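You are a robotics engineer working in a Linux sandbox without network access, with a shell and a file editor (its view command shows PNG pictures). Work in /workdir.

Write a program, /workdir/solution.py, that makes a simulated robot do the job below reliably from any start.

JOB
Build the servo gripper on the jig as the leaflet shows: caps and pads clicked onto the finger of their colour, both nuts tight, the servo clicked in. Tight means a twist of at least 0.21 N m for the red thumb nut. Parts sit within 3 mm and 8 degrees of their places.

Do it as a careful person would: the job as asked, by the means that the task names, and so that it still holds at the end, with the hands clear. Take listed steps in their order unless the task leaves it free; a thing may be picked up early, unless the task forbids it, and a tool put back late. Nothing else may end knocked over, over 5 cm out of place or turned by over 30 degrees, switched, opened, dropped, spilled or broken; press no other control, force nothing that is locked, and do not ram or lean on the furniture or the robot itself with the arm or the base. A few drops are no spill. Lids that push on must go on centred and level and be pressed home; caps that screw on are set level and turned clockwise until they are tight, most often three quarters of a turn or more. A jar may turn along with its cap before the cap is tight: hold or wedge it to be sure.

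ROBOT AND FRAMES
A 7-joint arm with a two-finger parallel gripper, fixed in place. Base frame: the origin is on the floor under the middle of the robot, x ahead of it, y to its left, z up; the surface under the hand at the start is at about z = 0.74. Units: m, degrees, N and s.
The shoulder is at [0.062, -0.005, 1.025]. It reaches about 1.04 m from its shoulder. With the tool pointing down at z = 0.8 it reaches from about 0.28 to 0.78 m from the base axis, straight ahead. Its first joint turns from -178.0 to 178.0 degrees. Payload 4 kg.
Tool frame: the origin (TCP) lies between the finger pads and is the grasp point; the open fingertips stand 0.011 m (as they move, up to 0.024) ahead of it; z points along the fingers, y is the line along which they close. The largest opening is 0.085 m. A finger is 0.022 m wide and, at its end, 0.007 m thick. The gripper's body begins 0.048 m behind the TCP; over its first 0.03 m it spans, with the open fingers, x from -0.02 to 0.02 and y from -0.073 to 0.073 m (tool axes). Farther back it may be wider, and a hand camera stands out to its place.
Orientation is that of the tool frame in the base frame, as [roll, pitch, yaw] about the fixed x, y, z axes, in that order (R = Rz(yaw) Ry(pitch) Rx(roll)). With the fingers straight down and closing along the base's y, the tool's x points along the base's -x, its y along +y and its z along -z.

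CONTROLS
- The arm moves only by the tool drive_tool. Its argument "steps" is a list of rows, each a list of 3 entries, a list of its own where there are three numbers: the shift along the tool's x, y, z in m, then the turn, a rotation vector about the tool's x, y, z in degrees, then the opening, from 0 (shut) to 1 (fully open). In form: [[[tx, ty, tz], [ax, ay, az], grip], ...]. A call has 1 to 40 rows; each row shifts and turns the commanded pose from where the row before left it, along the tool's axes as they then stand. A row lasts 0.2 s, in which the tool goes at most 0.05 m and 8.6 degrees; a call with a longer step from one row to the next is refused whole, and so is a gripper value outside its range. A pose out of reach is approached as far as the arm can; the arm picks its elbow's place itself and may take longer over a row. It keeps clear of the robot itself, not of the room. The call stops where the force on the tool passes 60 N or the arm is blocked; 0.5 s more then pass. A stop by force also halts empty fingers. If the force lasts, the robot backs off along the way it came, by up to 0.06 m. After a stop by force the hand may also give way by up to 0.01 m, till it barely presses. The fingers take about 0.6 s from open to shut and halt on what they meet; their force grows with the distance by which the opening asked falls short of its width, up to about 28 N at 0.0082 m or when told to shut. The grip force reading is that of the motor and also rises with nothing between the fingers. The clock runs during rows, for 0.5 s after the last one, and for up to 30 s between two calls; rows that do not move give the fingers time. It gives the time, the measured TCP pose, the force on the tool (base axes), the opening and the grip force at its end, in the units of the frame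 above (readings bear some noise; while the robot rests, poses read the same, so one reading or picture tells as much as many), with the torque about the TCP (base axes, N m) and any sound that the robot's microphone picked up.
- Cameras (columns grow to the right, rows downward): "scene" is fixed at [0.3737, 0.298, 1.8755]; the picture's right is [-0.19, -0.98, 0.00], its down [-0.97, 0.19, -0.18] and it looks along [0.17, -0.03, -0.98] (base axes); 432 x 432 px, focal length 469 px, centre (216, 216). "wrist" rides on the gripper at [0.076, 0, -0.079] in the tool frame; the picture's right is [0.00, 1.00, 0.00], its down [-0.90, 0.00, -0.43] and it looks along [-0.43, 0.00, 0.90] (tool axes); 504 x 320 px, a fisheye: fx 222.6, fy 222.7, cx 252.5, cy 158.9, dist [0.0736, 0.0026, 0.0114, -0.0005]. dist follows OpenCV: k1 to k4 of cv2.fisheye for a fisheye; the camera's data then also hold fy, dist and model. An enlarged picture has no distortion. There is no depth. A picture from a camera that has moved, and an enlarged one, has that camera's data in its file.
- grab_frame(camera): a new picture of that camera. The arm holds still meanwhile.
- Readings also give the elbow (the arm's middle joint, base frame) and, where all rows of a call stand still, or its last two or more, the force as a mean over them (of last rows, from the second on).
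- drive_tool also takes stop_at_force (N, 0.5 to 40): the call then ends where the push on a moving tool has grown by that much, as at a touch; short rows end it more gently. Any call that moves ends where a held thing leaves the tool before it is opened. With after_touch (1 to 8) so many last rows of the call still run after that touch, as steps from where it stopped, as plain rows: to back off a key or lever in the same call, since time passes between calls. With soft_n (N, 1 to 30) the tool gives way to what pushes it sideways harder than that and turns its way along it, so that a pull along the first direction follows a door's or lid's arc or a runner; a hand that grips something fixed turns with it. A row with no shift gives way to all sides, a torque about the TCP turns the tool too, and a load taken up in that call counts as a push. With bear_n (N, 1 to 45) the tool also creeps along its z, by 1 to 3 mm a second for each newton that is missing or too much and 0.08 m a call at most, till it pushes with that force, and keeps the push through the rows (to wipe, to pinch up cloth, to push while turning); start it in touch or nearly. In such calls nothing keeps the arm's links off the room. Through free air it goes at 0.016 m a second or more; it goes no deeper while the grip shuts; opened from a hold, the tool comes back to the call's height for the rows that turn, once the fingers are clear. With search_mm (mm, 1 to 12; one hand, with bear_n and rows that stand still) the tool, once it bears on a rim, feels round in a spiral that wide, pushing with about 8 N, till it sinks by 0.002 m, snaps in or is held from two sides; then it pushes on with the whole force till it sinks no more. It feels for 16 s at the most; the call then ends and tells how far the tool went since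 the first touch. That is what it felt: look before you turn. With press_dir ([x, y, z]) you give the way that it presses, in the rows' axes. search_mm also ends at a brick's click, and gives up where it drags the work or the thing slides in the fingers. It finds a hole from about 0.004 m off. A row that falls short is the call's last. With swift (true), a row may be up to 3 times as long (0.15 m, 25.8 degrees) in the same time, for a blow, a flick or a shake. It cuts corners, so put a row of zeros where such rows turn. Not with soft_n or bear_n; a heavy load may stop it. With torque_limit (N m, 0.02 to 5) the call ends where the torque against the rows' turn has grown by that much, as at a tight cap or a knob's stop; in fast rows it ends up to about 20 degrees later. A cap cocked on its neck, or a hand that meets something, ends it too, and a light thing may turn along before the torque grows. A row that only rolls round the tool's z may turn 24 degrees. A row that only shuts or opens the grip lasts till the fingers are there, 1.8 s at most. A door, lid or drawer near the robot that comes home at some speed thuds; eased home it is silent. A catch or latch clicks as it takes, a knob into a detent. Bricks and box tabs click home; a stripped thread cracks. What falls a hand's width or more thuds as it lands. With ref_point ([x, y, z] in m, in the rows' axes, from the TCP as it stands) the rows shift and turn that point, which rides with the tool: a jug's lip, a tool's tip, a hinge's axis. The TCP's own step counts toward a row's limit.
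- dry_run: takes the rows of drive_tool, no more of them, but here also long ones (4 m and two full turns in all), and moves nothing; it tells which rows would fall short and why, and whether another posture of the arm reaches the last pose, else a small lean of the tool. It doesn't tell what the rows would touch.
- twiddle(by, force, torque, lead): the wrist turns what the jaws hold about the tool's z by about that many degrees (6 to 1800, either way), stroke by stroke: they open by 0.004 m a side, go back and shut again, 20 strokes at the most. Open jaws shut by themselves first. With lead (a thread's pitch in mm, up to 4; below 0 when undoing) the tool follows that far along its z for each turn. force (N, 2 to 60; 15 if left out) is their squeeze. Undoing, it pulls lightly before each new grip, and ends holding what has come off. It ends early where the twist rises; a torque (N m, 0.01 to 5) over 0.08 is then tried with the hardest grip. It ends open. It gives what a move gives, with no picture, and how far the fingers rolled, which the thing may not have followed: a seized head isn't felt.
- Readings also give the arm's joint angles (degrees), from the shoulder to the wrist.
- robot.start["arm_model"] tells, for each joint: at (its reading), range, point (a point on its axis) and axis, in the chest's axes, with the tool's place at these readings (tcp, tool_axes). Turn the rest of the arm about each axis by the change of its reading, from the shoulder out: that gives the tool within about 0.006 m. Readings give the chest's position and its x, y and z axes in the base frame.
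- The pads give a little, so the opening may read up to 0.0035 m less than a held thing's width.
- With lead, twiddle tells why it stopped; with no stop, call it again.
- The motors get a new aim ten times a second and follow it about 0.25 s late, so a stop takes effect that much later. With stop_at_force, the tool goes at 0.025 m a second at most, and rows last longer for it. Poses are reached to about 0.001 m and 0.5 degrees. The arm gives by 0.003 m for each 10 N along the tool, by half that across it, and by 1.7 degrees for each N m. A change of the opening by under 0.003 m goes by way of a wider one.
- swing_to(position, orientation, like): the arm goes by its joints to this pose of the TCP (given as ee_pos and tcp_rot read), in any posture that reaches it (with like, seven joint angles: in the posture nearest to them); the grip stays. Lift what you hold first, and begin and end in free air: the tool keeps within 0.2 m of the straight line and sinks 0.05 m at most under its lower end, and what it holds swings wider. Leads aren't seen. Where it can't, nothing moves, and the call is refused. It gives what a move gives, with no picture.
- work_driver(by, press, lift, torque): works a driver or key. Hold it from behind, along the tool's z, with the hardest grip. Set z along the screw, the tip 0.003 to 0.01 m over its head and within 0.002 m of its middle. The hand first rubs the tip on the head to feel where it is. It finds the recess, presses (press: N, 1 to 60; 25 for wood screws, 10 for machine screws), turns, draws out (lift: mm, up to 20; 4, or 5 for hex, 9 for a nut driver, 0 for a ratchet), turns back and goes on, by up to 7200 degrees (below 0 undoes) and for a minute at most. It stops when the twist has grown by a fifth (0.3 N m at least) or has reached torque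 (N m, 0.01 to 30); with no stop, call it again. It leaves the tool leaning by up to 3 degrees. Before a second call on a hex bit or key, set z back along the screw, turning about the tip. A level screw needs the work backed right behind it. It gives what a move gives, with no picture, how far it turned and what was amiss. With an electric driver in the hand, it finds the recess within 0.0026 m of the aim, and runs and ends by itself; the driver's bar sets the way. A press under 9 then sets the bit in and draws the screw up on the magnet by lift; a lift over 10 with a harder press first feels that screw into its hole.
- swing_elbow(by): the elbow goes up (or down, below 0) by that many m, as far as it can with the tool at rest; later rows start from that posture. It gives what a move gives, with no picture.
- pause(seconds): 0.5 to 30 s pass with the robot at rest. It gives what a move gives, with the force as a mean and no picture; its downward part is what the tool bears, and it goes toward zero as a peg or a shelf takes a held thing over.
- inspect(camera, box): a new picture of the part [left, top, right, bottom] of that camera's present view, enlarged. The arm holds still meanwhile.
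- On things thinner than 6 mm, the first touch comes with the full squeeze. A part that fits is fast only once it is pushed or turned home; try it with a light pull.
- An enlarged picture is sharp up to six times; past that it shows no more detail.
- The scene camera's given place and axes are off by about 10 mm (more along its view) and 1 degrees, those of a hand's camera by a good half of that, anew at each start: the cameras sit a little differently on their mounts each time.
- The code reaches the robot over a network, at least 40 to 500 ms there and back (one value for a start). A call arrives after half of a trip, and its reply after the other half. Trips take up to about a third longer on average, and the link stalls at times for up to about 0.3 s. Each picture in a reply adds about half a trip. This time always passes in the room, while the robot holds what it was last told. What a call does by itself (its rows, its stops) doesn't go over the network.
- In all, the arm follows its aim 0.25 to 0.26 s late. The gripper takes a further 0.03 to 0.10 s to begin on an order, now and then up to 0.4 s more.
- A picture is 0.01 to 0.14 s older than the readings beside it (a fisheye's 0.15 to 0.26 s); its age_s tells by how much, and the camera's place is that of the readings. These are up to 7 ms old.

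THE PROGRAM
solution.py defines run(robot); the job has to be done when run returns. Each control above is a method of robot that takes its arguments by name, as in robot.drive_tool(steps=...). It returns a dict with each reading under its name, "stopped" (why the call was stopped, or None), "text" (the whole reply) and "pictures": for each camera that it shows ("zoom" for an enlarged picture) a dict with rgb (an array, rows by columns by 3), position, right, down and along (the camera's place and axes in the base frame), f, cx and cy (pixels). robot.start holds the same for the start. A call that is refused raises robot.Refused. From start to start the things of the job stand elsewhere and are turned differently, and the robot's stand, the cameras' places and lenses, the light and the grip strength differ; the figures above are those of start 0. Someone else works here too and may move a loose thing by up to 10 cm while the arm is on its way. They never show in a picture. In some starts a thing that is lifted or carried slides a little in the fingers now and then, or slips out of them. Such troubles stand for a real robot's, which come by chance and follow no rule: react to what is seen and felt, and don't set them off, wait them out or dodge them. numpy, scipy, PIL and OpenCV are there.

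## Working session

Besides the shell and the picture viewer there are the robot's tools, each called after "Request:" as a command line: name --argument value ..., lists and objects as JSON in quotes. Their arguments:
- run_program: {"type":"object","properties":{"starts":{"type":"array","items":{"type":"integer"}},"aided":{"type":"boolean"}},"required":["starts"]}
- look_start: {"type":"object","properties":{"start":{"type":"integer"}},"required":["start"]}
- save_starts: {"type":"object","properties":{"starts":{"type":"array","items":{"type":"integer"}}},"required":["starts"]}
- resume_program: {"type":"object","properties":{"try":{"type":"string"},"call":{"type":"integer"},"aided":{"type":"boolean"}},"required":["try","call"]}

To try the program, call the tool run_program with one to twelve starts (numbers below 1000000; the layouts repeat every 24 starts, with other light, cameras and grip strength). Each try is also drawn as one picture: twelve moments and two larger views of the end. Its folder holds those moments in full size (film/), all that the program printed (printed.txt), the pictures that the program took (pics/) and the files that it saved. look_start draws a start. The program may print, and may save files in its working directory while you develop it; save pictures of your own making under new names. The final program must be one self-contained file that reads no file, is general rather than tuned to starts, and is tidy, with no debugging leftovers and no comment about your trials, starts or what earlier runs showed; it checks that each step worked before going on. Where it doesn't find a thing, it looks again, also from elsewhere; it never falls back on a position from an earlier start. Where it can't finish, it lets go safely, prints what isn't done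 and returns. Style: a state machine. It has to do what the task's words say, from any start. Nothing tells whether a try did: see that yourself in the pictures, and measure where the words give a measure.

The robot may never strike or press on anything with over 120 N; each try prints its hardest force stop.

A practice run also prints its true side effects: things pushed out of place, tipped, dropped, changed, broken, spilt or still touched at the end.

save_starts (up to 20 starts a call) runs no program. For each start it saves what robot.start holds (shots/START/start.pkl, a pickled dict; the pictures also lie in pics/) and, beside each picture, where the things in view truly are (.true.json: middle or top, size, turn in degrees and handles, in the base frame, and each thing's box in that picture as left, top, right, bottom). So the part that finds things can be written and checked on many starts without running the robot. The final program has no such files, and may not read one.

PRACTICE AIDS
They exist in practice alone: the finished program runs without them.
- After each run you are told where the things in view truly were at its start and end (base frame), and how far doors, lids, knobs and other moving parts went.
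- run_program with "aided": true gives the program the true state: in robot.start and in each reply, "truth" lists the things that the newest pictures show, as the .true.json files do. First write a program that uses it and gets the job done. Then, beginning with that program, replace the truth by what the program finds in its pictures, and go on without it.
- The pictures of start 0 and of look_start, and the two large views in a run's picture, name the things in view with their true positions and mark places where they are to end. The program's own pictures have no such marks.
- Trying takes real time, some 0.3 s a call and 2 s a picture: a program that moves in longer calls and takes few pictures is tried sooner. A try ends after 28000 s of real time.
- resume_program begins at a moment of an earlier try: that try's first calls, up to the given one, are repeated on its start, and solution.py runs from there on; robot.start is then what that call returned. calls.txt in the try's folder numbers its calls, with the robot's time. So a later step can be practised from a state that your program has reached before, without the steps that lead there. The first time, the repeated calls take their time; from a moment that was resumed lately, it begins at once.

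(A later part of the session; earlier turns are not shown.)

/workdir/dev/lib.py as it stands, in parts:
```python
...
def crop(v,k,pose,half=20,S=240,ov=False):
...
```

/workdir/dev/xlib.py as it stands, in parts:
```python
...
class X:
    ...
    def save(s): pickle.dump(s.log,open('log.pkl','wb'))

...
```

View /workdir/runs/033_start20/film.png

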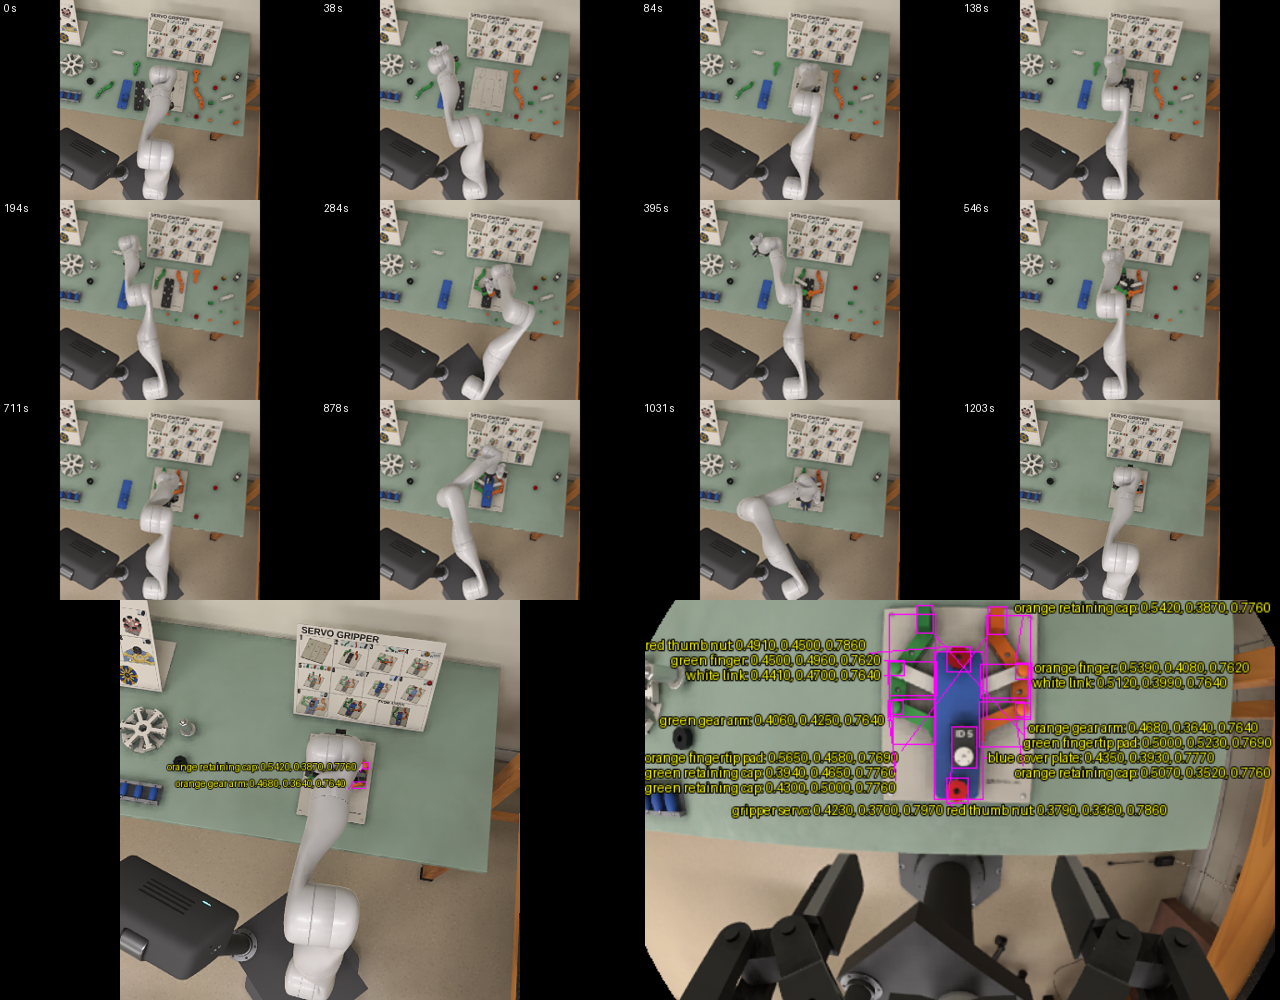

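Request:
run_program --starts '[100,101,103,106,108,110,112,114]'

```text
start 100: the program ran to its end; ended at 1127 s after 699 calls; force stops 0; side effects: none; picture: runs/034_start100/film.png
truly, at the start (base frame, m): black palm plate middle [0.322, 0.455, 0.759], turned -45.0 degrees; orange finger middle [0.501, 0.19, 0.754], turned -44.0 degrees; orange gear arm middle [0.745, 0.251, 0.745], turned -141.0 degrees; white link middle [0.686, 0.077, 0.745], turned -163.0 degrees; green finger middle [0.148, 0.565, 0.754], turned -28.0 degrees; green gear arm middle [0.405, 0.588, 0.745], turned 152.0 degrees; white link middle [0.352, 0.745, 0.745], turned -95.0 degrees; brass pinion middle [0.63, 0.152, 0.749], turned 139.0 degrees; blue cover plate middle [0.249, 0.501, 0.747], turned -42.0 degrees; metal spacer middle [0.598, 0.247, 0.746], turned -53.0 degrees; metal spacer middle [0.697, 0.316, 0.746], turned 42.0 degrees; orange retaining cap middle [0.606, 0.047, 0.747], turned -69.0 degrees; orange retaining cap middle [0.727, 0.012, 0.747], turned -36.0 degrees; orange fingertip pad middle [0.653, 0.348, 0.75], turned 146.0 degrees; green retaining cap middle [0.7, 0.158, 0.747], turned -144.0 degrees; green retaining cap middle [0.662, -0.049, 0.747], turned 68.0 degrees
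truly, at the end (base frame, m): black palm plate middle [0.47, 0.357, 0.767], turned -45.0 degrees; orange finger middle [0.574, 0.373, 0.762], turned -45.0 degrees; orange gear arm middle [0.503, 0.328, 0.764], turned -45.0 degrees; white link middle [0.477, 0.434, 0.764], turned -70.0 degrees; green finger middle [0.486, 0.461, 0.762], turned -45.0 degrees; green gear arm middle [0.441, 0.39, 0.764], turned -45.0 degrees; white link middle [0.547, 0.364, 0.764], turned 160.0 degrees; blue cover plate middle [0.47, 0.357, 0.777], turned -45.0 degrees; orange retaining cap middle [0.542, 0.317, 0.776], turned -39.0 degrees; orange retaining cap middle [0.578, 0.352, 0.776], turned -5.0 degrees; orange fingertip pad middle [0.6, 0.423, 0.769], turned 135.0 degrees; green retaining cap middle [0.43, 0.429, 0.776], turned -114.0 degrees; green retaining cap middle [0.465, 0.465, 0.776], turned 129.0 degrees; green fingertip pad middle [0.536, 0.487, 0.769], turned 135.0 degrees; red thumb nut middle [0.414, 0.3, 0.786], turned 175.0 degrees; red thumb nut middle [0.527, 0.414, 0.786], turned 50.0 degrees
The gripper is built.

start 101: the program ran to its end; ended at 1296 s after 765 calls; force stops 0; side effects: none; picture: runs/034_start101/film.png
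truly, at the start (base frame, m): black palm plate middle [0.183, 0.471, 0.759], turned -36.0 degrees; orange finger middle [0.442, 0.219, 0.754], turned -45.0 degrees; orange gear arm middle [0.566, 0.341, 0.745], turned -50.0 degrees; white link middle [0.631, 0.153, 0.745], turned 35.0 degrees; green finger middle [0.008, 0.591, 0.754], turned 152.0 degrees; green gear arm middle [0.305, 0.668, 0.745], turned 143.0 degrees; white link middle [0.145, 0.66, 0.745], turned 11.0 degrees; brass pinion middle [0.713, 0.291, 0.749], turned 37.0 degrees; blue cover plate middle [0.279, 0.801, 0.747], turned 134.0 degrees; metal spacer middle [0.54, 0.117, 0.746], turned -132.0 degrees; metal spacer middle [0.654, 0.344, 0.746], turned -121.0 degrees; orange retaining cap middle [0.213, 0.374, 0.747], turned -44.0 degrees; orange retaining cap middle [0.708, 0.176, 0.747], turned -5.0 degrees; orange fingertip pad middle [0.332, 0.212, 0.75], turned -70.0 degrees; green retaining cap middle [0.636, 0.287, 0.747], turned 166.0 degrees; green retaining cap middle [0.553, 0.077, 0.747], turned -157.0 degrees
truly, at the end (base frame, m): black palm plate middle [0.364, 0.393, 0.767], turned -45.0 degrees; orange finger middle [0.468, 0.408, 0.762], turned -45.0 degrees; orange gear arm middle [0.397, 0.364, 0.764], turned -46.0 degrees; white link middle [0.441, 0.399, 0.764], turned -21.0 degrees; green finger middle [0.38, 0.496, 0.762], turned -45.0 degrees; green gear arm middle [0.335, 0.425, 0.764], turned -44.0 degrees; white link middle [0.37, 0.47, 0.764], turned 110.0 degrees; blue cover plate middle [0.364, 0.393, 0.777], turned -45.0 degrees; orange retaining cap middle [0.471, 0.388, 0.776], turned -42.0 degrees; orange retaining cap middle [0.436, 0.352, 0.776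], turned 28.0 degrees; orange fingertip pad middle [0.494, 0.458, 0.769], turned -45.0 degrees; green retaining cap middle [0.324, 0.465, 0.776], turned -166.0 degrees; green retaining cap middle [0.359, 0.5, 0.776], turned -113.0 degrees; green fingertip pad middle [0.43, 0.522, 0.769], turned -45.0 degrees; red thumb nut middle [0.421, 0.45, 0.786], turned -179.0 degrees; red thumb nut middle [0.308, 0.336, 0.786], turned 53.0 degrees
The gripper is built.

start 103: the program ran to its end; ended at 1441 s after 802 calls; force stops 0; side effects: none; picture: runs/034_start103/film.png
truly, at the start (base frame, m): black palm plate middle [0.206, 0.45, 0.759], turned -45.0 degrees; orange finger middle [0.44, 0.24, 0.754], turned -54.0 degrees; orange gear arm middle [0.559, 0.358, 0.745], turned -122.0 degrees; white link middle [0.613, 0.03, 0.745], turned -97.0 degrees; green finger middle [0.008, 0.589, 0.754], turned -118.0 degrees; green gear arm middle [0.269, 0.624, 0.745], turned 59.0 degrees; white link middle [0.282, 0.768, 0.745], turned 144.0 degrees; brass pinion middle [0.551, 0.06, 0.749], turned -59.0 degrees; blue cover plate middle [0.145, 0.522, 0.747], turned -47.0 degrees; metal spacer middle [0.553, 0.187, 0.746], turned 113.0 degrees; metal spacer middle [0.467, 0.123, 0.746], turned -40.0 degrees; orange retaining cap middle [0.236, 0.331, 0.747], turned 40.0 degrees; orange retaining cap middle [0.537, 0.122, 0.747], turned 132.0 degrees; orange fingertip pad middle [0.788, 0.328, 0.75], turned 65.0 degrees; green retaining cap middle [0.606, 0.135, 0.747], turned 124.0 degrees; green retaining cap middle [0.493, 0.16, 0.747], turned 73.0 degrees
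truly, at the end (base frame, m): black palm plate middle [0.364, 0.393, 0.767], turned -45.0 degrees; orange finger middle [0.468, 0.408, 0.762], turned -45.0 degrees; orange gear arm middle [0.397, 0.364, 0.764], turned -45.0 degrees; white link middle [0.37, 0.469, 0.764], turned -70.0 degrees; green finger middle [0.38, 0.496, 0.762], turned -45.0 degrees; green gear arm middle [0.335, 0.425, 0.764], turned -45.0 degrees; white link middle [0.441, 0.399, 0.764], turned -20.0 degrees; blue cover plate middle [0.364, 0.393, 0.777], turned -45.0 degrees; orange retaining cap middle [0.436, 0.353, 0.776], turned 25.0 degrees; orange retaining cap middle [0.472, 0.388, 0.776], turned 162.0 degrees; orange fingertip pad middle [0.494, 0.459, 0.769], turned -44.0 degrees; green retaining cap middle [0.359, 0.5, 0.776], turned 169.0 degrees; green retaining cap middle [0.324, 0.465, 0.776], turned 117.0 degrees; green fingertip pad middle [0.43, 0.522, 0.769], turned -45.0 degrees; red thumb nut middle [0.42, 0.45, 0.786], turned 162.0 degrees; red thumb nut middle [0.308, 0.336, 0.786], turned 86.0 degrees
The gripper is built.

start 106: the program ran to its end; ended at 1272 s after 787 calls; force stops 0; side effects: none; picture: runs/034_start106/film.png
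truly, at the start (base frame, m): black palm plate middle [0.366, 0.282, 0.759], turned -95.0 degrees; orange finger middle [0.293, 0.125, 0.754], turned 176.0 degrees; orange gear arm middle [0.543, -0.08, 0.745], turned -98.0 degrees; white link middle [0.629, -0.004, 0.745], turned -75.0 degrees; green finger middle [0.335, 0.539, 0.754], turned -7.0 degrees; green gear arm middle [0.571, 0.345, 0.745], turned 130.0 degrees; white link middle [0.461, 0.474, 0.745], turned -1.0 degrees; brass pinion middle [0.303, -0.083, 0.749], turned 78.0 degrees; blue cover plate middle [0.375, 0.377, 0.747], turned -81.0 degrees; metal spacer middle [0.605, -0.318, 0.746], turned -118.0 degrees; metal spacer middle [0.435, 0.004, 0.746], turned -178.0 degrees; orange retaining cap middle [0.454, -0.325, 0.747], turned 86.0 degrees; orange retaining cap middle [0.707, -0.213, 0.747], turned 123.0 degrees; orange fingertip pad middle [0.29, -0.013, 0.75], turned -17.0 degrees; green retaining cap middle [0.384, -0.279, 0.747], turned -13.0 degrees; green retaining cap middle [0.373, -0.003, 0.747], turned -177.0 degrees
truly, at the end (base frame, m): black palm plate middle [0.435, 0.12, 0.767], turned -90.0 degrees; orange finger middle [0.52, 0.058, 0.762], turned -90.0 degrees; orange gear arm middle [0.438, 0.077, 0.764], turned -90.0 degrees; white link middle [0.494, 0.17, 0.764], turned 65.0 degrees; green finger middle [0.52, 0.182, 0.762], turned -90.0 degrees; green gear arm middle [0.438, 0.164, 0.764], turned -90.0 degrees; white link middle [0.494, 0.07, 0.764], turned -65.0 degrees; blue cover plate middle [0.435, 0.12, 0.777], turned -90.0 degrees; orange retaining cap middle [0.508, 0.041, 0.776], turned 89.0 degrees; orange retaining cap middle [0.458, 0.041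, 0.776], turned 136.0 degrees; orange fingertip pad middle [0.574, 0.075, 0.769], turned 90.0 degrees; green retaining cap middle [0.458, 0.199, 0.776], turned 62.0 degrees; green retaining cap middle [0.508, 0.199, 0.776], turned 123.0 degrees; green fingertip pad middle [0.574, 0.165, 0.769], turned -90.0 degrees; red thumb nut middle [0.515, 0.12, 0.786], turned 125.0 degrees; red thumb nut middle [0.355, 0.12, 0.786], turned -30.0 degrees
The gripper is built.

start 108: the program ran to its end; ended at 1370 s after 816 calls; force stops 0; side effects: none; picture: runs/034_start108/film.png
truly, at the start (base frame, m): black palm plate middle [0.392, 0.374, 0.759], turned -86.0 degrees; orange finger middle [0.359, 0.029, 0.754], turned -94.0 degrees; orange gear arm middle [0.548, 0.021, 0.745], turned -72.0 degrees; white link middle [0.343, -0.228, 0.745], turned -173.0 degrees; green finger middle [0.42, 0.613, 0.754], turned 58.0 degrees; green gear arm middle [0.581, 0.452, 0.745], turned -108.0 degrees; white link middle [0.645, 0.584, 0.745], turned 140.0 degrees; brass pinion middle [0.282, 0.103, 0.749], turned 141.0 degrees; blue cover plate middle [0.361, 0.489, 0.747], turned -97.0 degrees; metal spacer middle [0.392, -0.041, 0.746], turned -157.0 degrees; metal spacer middle [0.335, 0.098, 0.746], turned -103.0 degrees; orange retaining cap middle [0.468, 0.063, 0.747], turned 59.0 degrees; orange retaining cap middle [0.498, -0.111, 0.747], turned 143.0 degrees; orange fingertip pad middle [0.421, -0.175, 0.75], turned -19.0 degrees; green retaining cap middle [0.665, -0.031, 0.747], turned 32.0 degrees; green retaining cap middle [0.319, -0.108, 0.747], turned 141.0 degrees
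truly, at the end (base frame, m): black palm plate middle [0.435, 0.22, 0.767], turned -90.0 degrees; orange finger middle [0.519, 0.158, 0.762], turned -90.0 degrees; orange gear arm middle [0.438, 0.177, 0.764], turned -90.0 degrees; white link middle [0.494, 0.27, 0.764], turned -115.0 degrees; green finger middle [0.519, 0.282, 0.762], turned -90.0 degrees; green gear arm middle [0.438, 0.264, 0.764], turned -90.0 degrees; white link middle [0.494, 0.17, 0.764], turned 115.0 degrees; blue cover plate middle [0.436, 0.22, 0.777], turned -90.0 degrees; orange retaining cap middle [0.458, 0.14, 0.776], turned 59.0 degrees; orange retaining cap middle [0.508, 0.141, 0.776], turned 179.0 degrees; orange fingertip pad middle [0.573, 0.175, 0.769], turned 90.0 degrees; green retaining cap middle [0.457, 0.299, 0.776], turned 151.0 degrees; green retaining cap middle [0.507, 0.299, 0.776], turned -68.0 degrees; green fingertip pad middle [0.573, 0.265, 0.769], turned -91.0 degrees; red thumb nut middle [0.355, 0.22, 0.786], turned 146.0 degrees; red thumb nut middle [0.515, 0.22, 0.786], turned -87.0 degrees
The gripper is built.

start 110: the program ran to its end; ended at 1208 s after 707 calls; force stops 0; side effects: none; picture: runs/034_start110/film.png
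truly, at the start (base frame, m): black palm plate middle [0.275, 0.376, 0.759], turned -36.0 degrees; orange finger middle [0.499, 0.162, 0.754], turned -46.0 degrees; orange gear arm middle [0.664, 0.284, 0.745], turned 62.0 degrees; white link middle [0.712, 0.193, 0.745], turned -5.0 degrees; green finger middle [0.148, 0.532, 0.754], turned -29.0 degrees; green gear arm middle [0.385, 0.569, 0.745], turned -143.0 degrees; white link middle [0.3, 0.625, 0.745], turned 23.0 degrees; brass pinion middle [0.529, 0.015, 0.749], turned 90.0 degrees; blue cover plate middle [0.232, 0.471, 0.747], turned -42.0 degrees; metal spacer middle [0.32, 0.219, 0.746], turned -29.0 degrees; metal spacer middle [0.575, 0.059, 0.746], turned -61.0 degrees; orange retaining cap middle [0.675, 0.009, 0.747], turned 134.0 degrees; orange retaining cap middle [0.622, 0.194, 0.747], turned -78.0 degrees; orange fingertip pad middle [0.649, 0.06, 0.75], turned 101.0 degrees; green retaining cap middle [0.411, 0.153, 0.747], turned -126.0 degrees; green retaining cap middle [0.772, 0.329, 0.747], turned -136.0 degrees
truly, at the end (base frame, m): black palm plate middle [0.435, 0.322, 0.767], turned -45.0 degrees; orange finger middle [0.539, 0.338, 0.762], turned -45.0 degrees; orange gear arm middle [0.467, 0.293, 0.764], turned -44.0 degrees; white link middle [0.511, 0.328, 0.764], turned -20.0 degrees; green finger middle [0.45, 0.425, 0.762], turned -45.0 degrees; green gear arm middle [0.406, 0.354, 0.764], turned -45.0 degrees; white link middle [0.441, 0.398, 0.764], turned 110.0 degrees; blue cover plate middle [0.435, 0.321, 0.777], turned -45.0 degrees; orange retaining cap middle [0.542, 0.317, 0.776], turned 164.0 degrees; orange retaining cap middle [0.507, 0.282, 0.776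], turned -64.0 degrees; orange fingertip pad middle [0.565, 0.388, 0.769], turned 135.0 degrees; green retaining cap middle [0.395, 0.393, 0.776], turned -110.0 degrees; green retaining cap middle [0.43, 0.429, 0.776], turned -137.0 degrees; green fingertip pad middle [0.5, 0.452, 0.769], turned 135.0 degrees; red thumb nut middle [0.378, 0.265, 0.786], turned -133.0 degrees; red thumb nut middle [0.491, 0.378, 0.786], turned -87.0 degrees
The gripper is built.

start 112: the program ran to its end; ended at 1200 s after 777 calls; force stops 0; side effects: none; picture: runs/034_start112/film.png
truly, at the start (base frame, m): black palm plate middle [0.273, 0.464, 0.759], turned -42.0 degrees; orange finger middle [0.434, 0.156, 0.754], turned 128.0 degrees; orange gear arm middle [0.607, 0.301, 0.745], turned 44.0 degrees; white link middle [0.717, 0.189, 0.745], turned -172.0 degrees; green finger middle [0.024, 0.602, 0.754], turned -143.0 degrees; green gear arm middle [0.408, 0.613, 0.745], turned -50.0 degrees; white link middle [0.247, 0.659, 0.745], turned 115.0 degrees; brass pinion middle [0.626, 0.025, 0.749], turned 23.0 degrees; blue cover plate middle [0.148, 0.526, 0.747], turned -32.0 degrees; metal spacer middle [0.797, 0.398, 0.746], turned -82.0 degrees; metal spacer middle [0.519, 0.268, 0.746], turned 41.0 degrees; orange retaining cap middle [0.296, 0.26, 0.747], turned 143.0 degrees; orange retaining cap middle [0.516, 0.111, 0.747], turned -104.0 degrees; orange fingertip pad middle [0.724, 0.323, 0.75], turned 154.0 degrees; green retaining cap middle [0.616, 0.081, 0.747], turned 92.0 degrees; green retaining cap middle [0.206, 0.329, 0.747], turned 175.0 degrees
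truly, at the end (base frame, m): black palm plate middle [0.4, 0.357, 0.767], turned -45.0 degrees; orange finger middle [0.503, 0.373, 0.762], turned -45.0 degrees; orange gear arm middle [0.432, 0.329, 0.764], turned -45.0 degrees; white link middle [0.477, 0.364, 0.764], turned 160.0 degrees; green finger middle [0.415, 0.461, 0.762], turned -45.0 degrees; green gear arm middle [0.371, 0.39, 0.764], turned -45.0 degrees; white link middle [0.406, 0.434, 0.764], turned 110.0 degrees; blue cover plate middle [0.399, 0.358, 0.777], turned -45.0 degrees; orange retaining cap middle [0.472, 0.317, 0.776], turned 128.0 degrees; orange retaining cap middle [0.507, 0.353, 0.776], turned -74.0 degrees; orange fingertip pad middle [0.529, 0.423, 0.769], turned 135.0 degrees; green retaining cap middle [0.394, 0.465, 0.776], turned 140.0 degrees; green retaining cap middle [0.359, 0.429, 0.776], turned 176.0 degrees; green fingertip pad middle [0.465, 0.487, 0.769], turned -45.0 degrees; red thumb nut middle [0.456, 0.414, 0.786], turned -44.0 degrees; red thumb nut middle [0.343, 0.301, 0.786], turned -70.0 degrees
The gripper is built.

start 114: the program ran to its end; ended at 1355 s after 731 calls; force stops 0; side effects: none; picture: runs/034_start114/film.png
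truly, at the start (base frame, m): black palm plate middle [0.257, 0.521, 0.759], turned -35.0 degrees; orange finger middle [0.516, 0.208, 0.754], turned -63.0 degrees; orange gear arm middle [0.652, 0.269, 0.745], turned -134.0 degrees; white link middle [0.786, 0.402, 0.745], turned -162.0 degrees; green finger middle [0.06, 0.643, 0.754], turned 53.0 degrees; green gear arm middle [0.336, 0.696, 0.745], turned -2.0 degrees; white link middle [0.225, 0.765, 0.745], turned -123.0 degrees; brass pinion middle [0.63, 0.444, 0.749], turned 28.0 degrees; blue cover plate middle [0.18, 0.576, 0.747], turned -45.0 degrees; metal spacer middle [0.429, 0.255, 0.746], turned 154.0 degrees; metal spacer middle [0.805, 0.258, 0.746], turned 32.0 degrees; orange retaining cap middle [0.607, 0.368, 0.747], turned -44.0 degrees; orange retaining cap middle [0.685, 0.209, 0.747], turned -55.0 degrees; orange fingertip pad middle [0.561, 0.334, 0.75], turned 160.0 degrees; green retaining cap middle [0.415, 0.159, 0.747], turned -51.0 degrees; green retaining cap middle [0.337, 0.302, 0.747], turned -49.0 degrees
truly, at the end (base frame, m): orange finger middle [0.503, 0.443, 0.762], turned -45.0 degrees; orange gear arm middle [0.432, 0.399, 0.764], turned -45.0 degrees; white link middle [0.476, 0.434, 0.764], turned 160.0 degrees; green finger middle [0.415, 0.532, 0.762], turned -45.0 degrees; green gear arm middle [0.37, 0.46, 0.764], turned -45.0 degrees; white link middle [0.406, 0.505, 0.764], turned -70.0 degrees; blue cover plate middle [0.399, 0.428, 0.777], turned -45.0 degrees; orange retaining cap middle [0.472, 0.388, 0.776], turned -29.0 degrees; orange retaining cap middle [0.507, 0.423, 0.776], turned -25.0 degrees; orange fingertip pad middle [0.53, 0.494,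 0.769], turned 134.0 degrees; green retaining cap middle [0.394, 0.535, 0.776], turned -20.0 degrees; green retaining cap middle [0.359, 0.5, 0.776], turned -34.0 degrees; green fingertip pad middle [0.465, 0.558, 0.769], turned -44.0 degrees; red thumb nut middle [0.456, 0.484, 0.786], turned 81.0 degrees; red thumb nut middle [0.342, 0.371, 0.786], turned 177.0 degrees; gripper servo middle [0.387, 0.405, 0.797], turned -45.0 degrees
The gripper is built.
```

```bash
cd /workdir && ls runs/034_start100 runs/034_start100/film | head -40 && head -20 runs/034_start100/calls.txt | cut -c1-260 && python3 - <<'E'
from PIL import Image, ImageDraw
import glob
for run in ('033','034'):
    ds=sorted(glob.glob(f'runs/{run}_start*'))
    W=Image.new('RGB',(1280,1600))
    for i,d in enumerate(ds):
        im=Image.open(d+'/film.png').crop((640,600,1280,1000))
        ImageDraw.Draw(im).text((5,380),d,fill='white')
        W.paste(im,((i%2)*640,(i//2)*400))
    W.save(f'tmp/ends_{run}.png')
E
for d in runs/033_* runs/034_*; do echo $d $(grep -ciE 'thud' $d/calls.txt) $(grep -ciE 'crack' $d/calls.txt) $(grep -ciE 'left the|slip|slid' $d/calls.txt); done
```

```text
runs/034_start100:
calls.txt
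film
film.png
pics
printed.txt
solution.py

runs/034_start100/film:
00_0s.png
01_37s.png
02_88s.png
03_145s.png
04_200s.png
05_278s.png
06_389s.png
07_538s.png
08_699s.png
09_867s.png
10_1015s.png
11_1127s.png
1 5.9 s swing_to
2 6.0 s inspect
3 7.0 s inspect
4 9.0 s drive_tool
5 10.1 s pause
6 10.2 s inspect
7 14.2 s drive_tool
8 15.3 s pause
9 15.5 s inspect
10 19.3 s drive_tool
11 20.4 s pause
12 20.5 s inspect
13 24.3 s drive_tool
14 25.4 s pause
15 25.5 s inspect
16 27.9 s drive_tool
17 29.0 s pause
18 29.1 s inspect
19 30.9 s drive_tool
20 33.6 s drive_tool
runs/033_start20 0 0 0
runs/033_start21 0 0 0
runs/033_start22 0 0 0
runs/033_start23 0 0 0
runs/033_start37 0 0 0
runs/033_start39 0 0 0
runs/033_start61 0 0 0
runs/033_start63 0 0 0
runs/034_start100 0 0 0
runs/034_start101 0 0 0
runs/034_start103 0 0 0
runs/034_start106 0 0 0
runs/034_start108 0 0 0
runs/034_start110 0 0 0
runs/034_start112 0 0 0
runs/034_start114 0 0 0
```

View /workdir/tmp/ends_033.png

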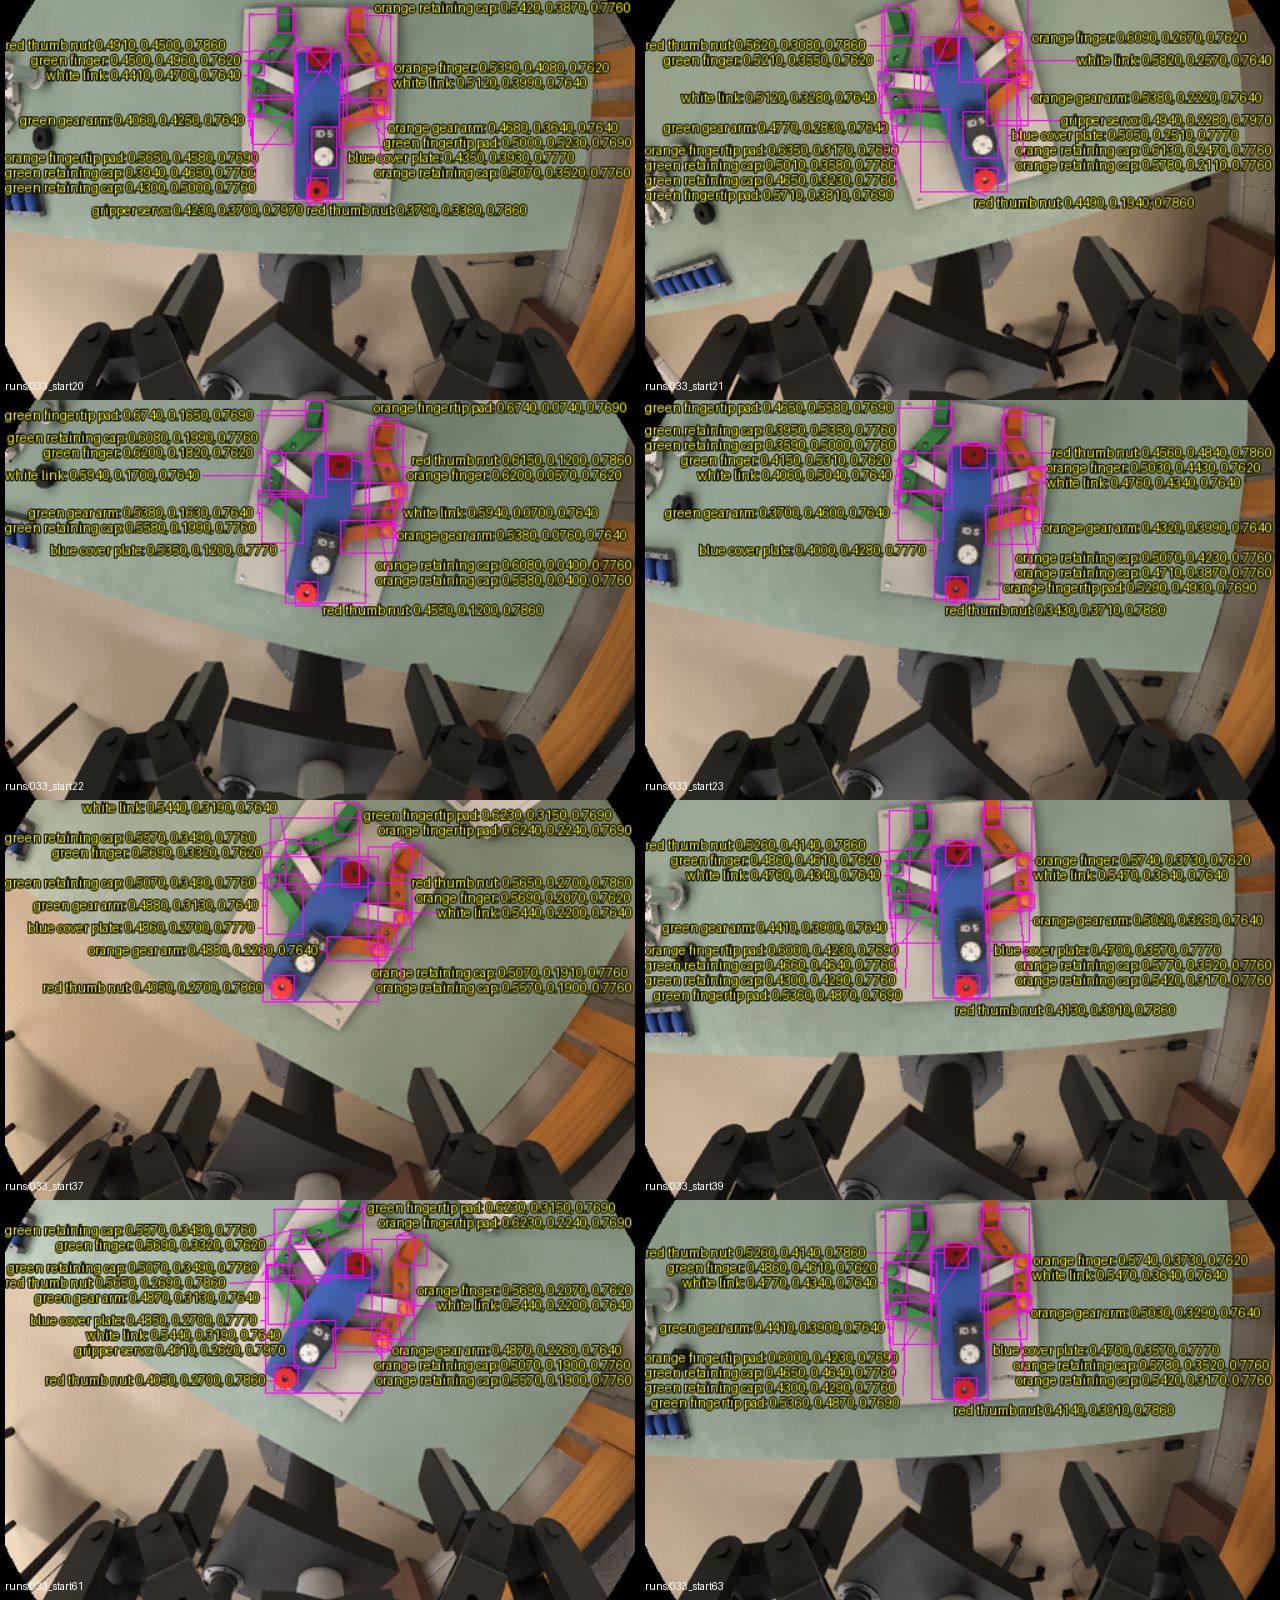

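View /workdir/tmp/ends_034.png

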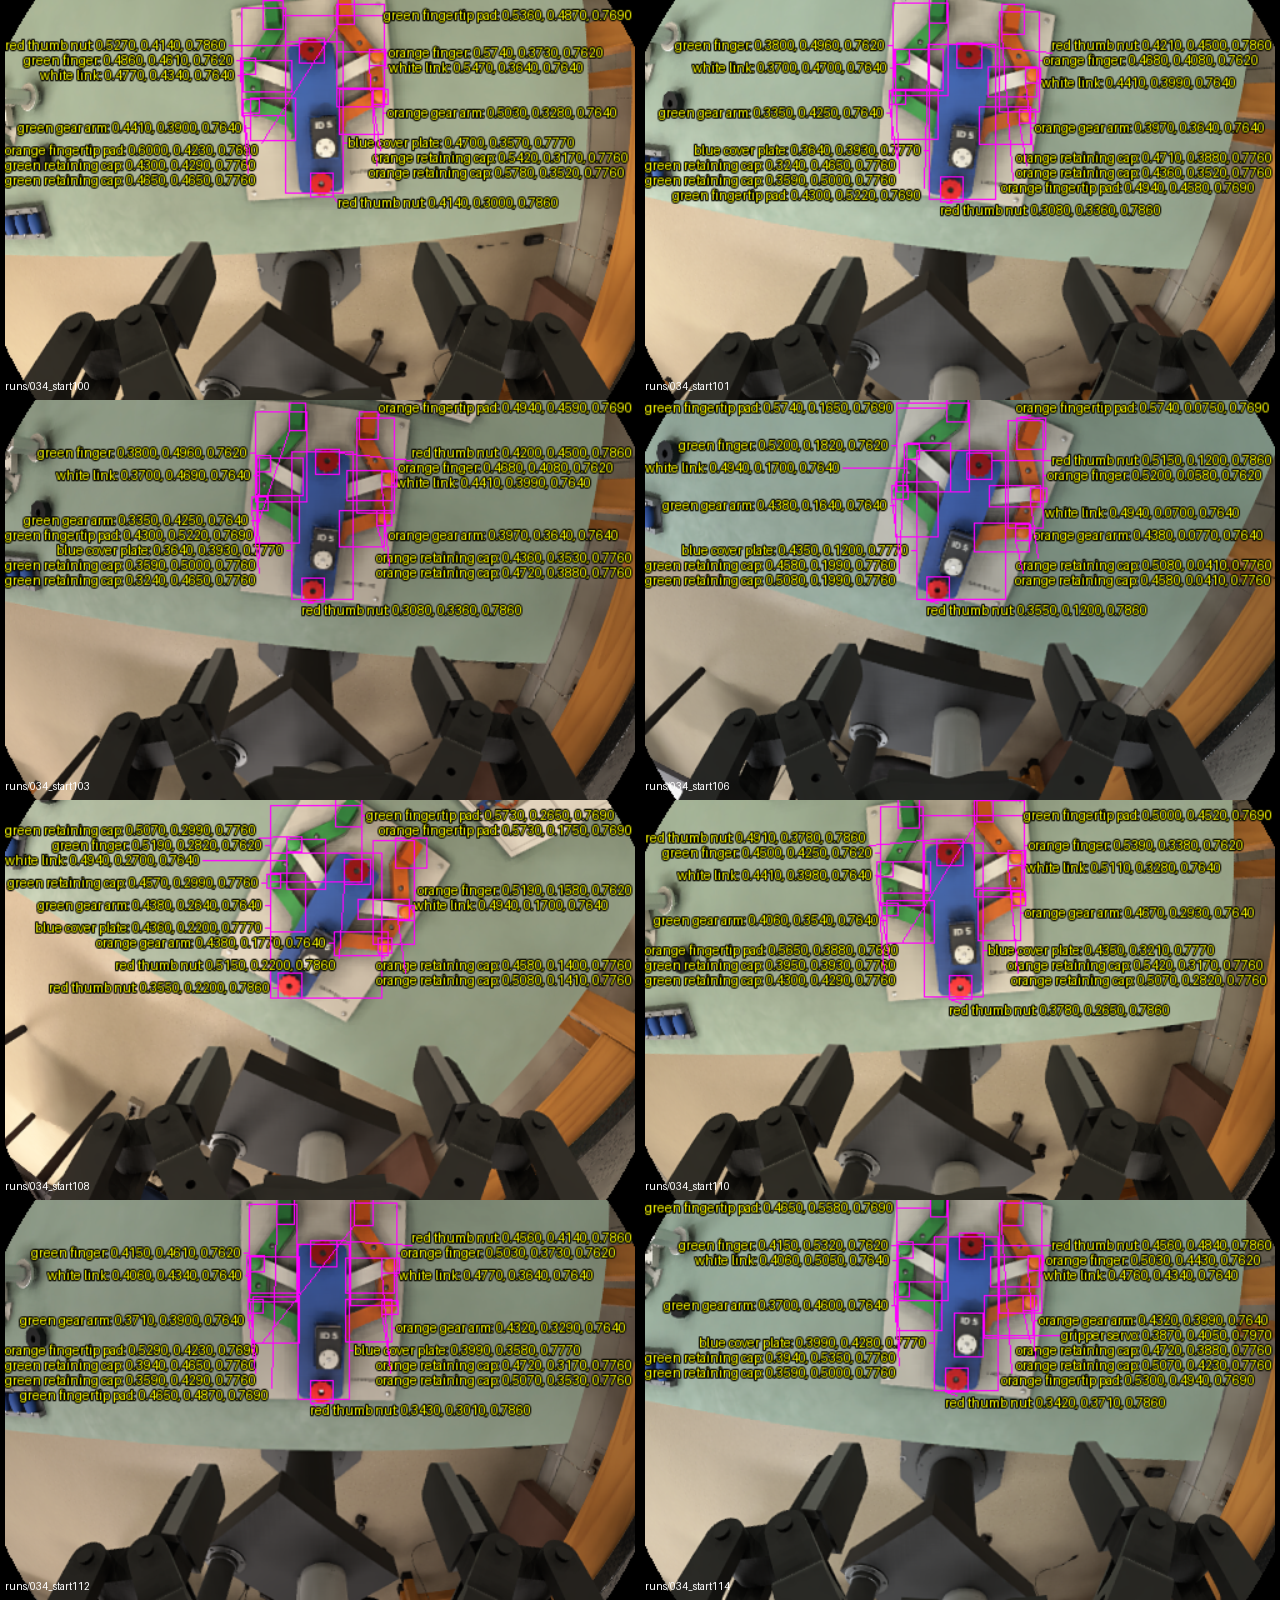

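```bash
cd /workdir && cmp solution.py runs/034_start100/solution.py && cmp solution.py runs/033_start20/solution.py && echo same && grep -nE 'print\(|open\(|truth|pickle|json|import |TODO|debug' solution.py; echo ---; grep -niE '(#|""").*(trial|start [0-9]|earlier run|practice|tuned|showed)' solution.py; echo ---; grep -nE '^class |^def run|^    def ' src/i_build.py
```

```text
same
10:from dataclasses import dataclass, field
11:from functools import cached_property, lru_cache
12:from itertools import chain
14:import cv2
15:import numpy as np
16:from scipy import ndimage
17:from scipy.optimize import least_squares
18:from scipy.spatial import ConvexHull, cKDTree
19:from scipy.spatial.transform import Rotation
2269:            print(f"Stopped: {self.trouble}. Not fitted: {', '.join(step.kind.name for step in self.todo)}.")
2271:            print(f"All parts are on, but: {'; '.join(self.doubts)}.")
2273:            print("The gripper is built.")
---
---
16:class Builder:
19:    def __init__(self, robot):
28:    def begin_step(self):
33:    def run(self):
51:    def find_jig(self):
71:    def calibrate(self):
92:    def vantage(self, spot, height=SURVEY_HEIGHT - TABLE_Z):
100:    def survey(self):
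114:    def target(self):
117:    def travel(self, goal, load=None):
124:    def unwind(self):
133:    def choose(self):
150:    def search(self):
163:    def look_round(self):
179:    def examine(self):
201:    def views_of(self, spot, reach):
209:    def rescue(self):
218:    def count_attempt(self):
224:    def approach(self):
247:    def pick(self):
273:    def park(self):
292:    def carry_over(self):
297:    def align(self):
310:    def height(self):
314:    def insert(self):
336:    def click(self):
345:    def screw(self):
362:    def nut_yaw(self):
366:    def wring(self, angle, torque):
379:    def tighten(self):
390:    def prove(self):
400:    def release(self):
407:    def check(self):
428:    def lost(self):
439:    def recover(self):
449:    def give_up(self):
461:    def finish(self):
465:    def report(self):
474:def run(robot):
```

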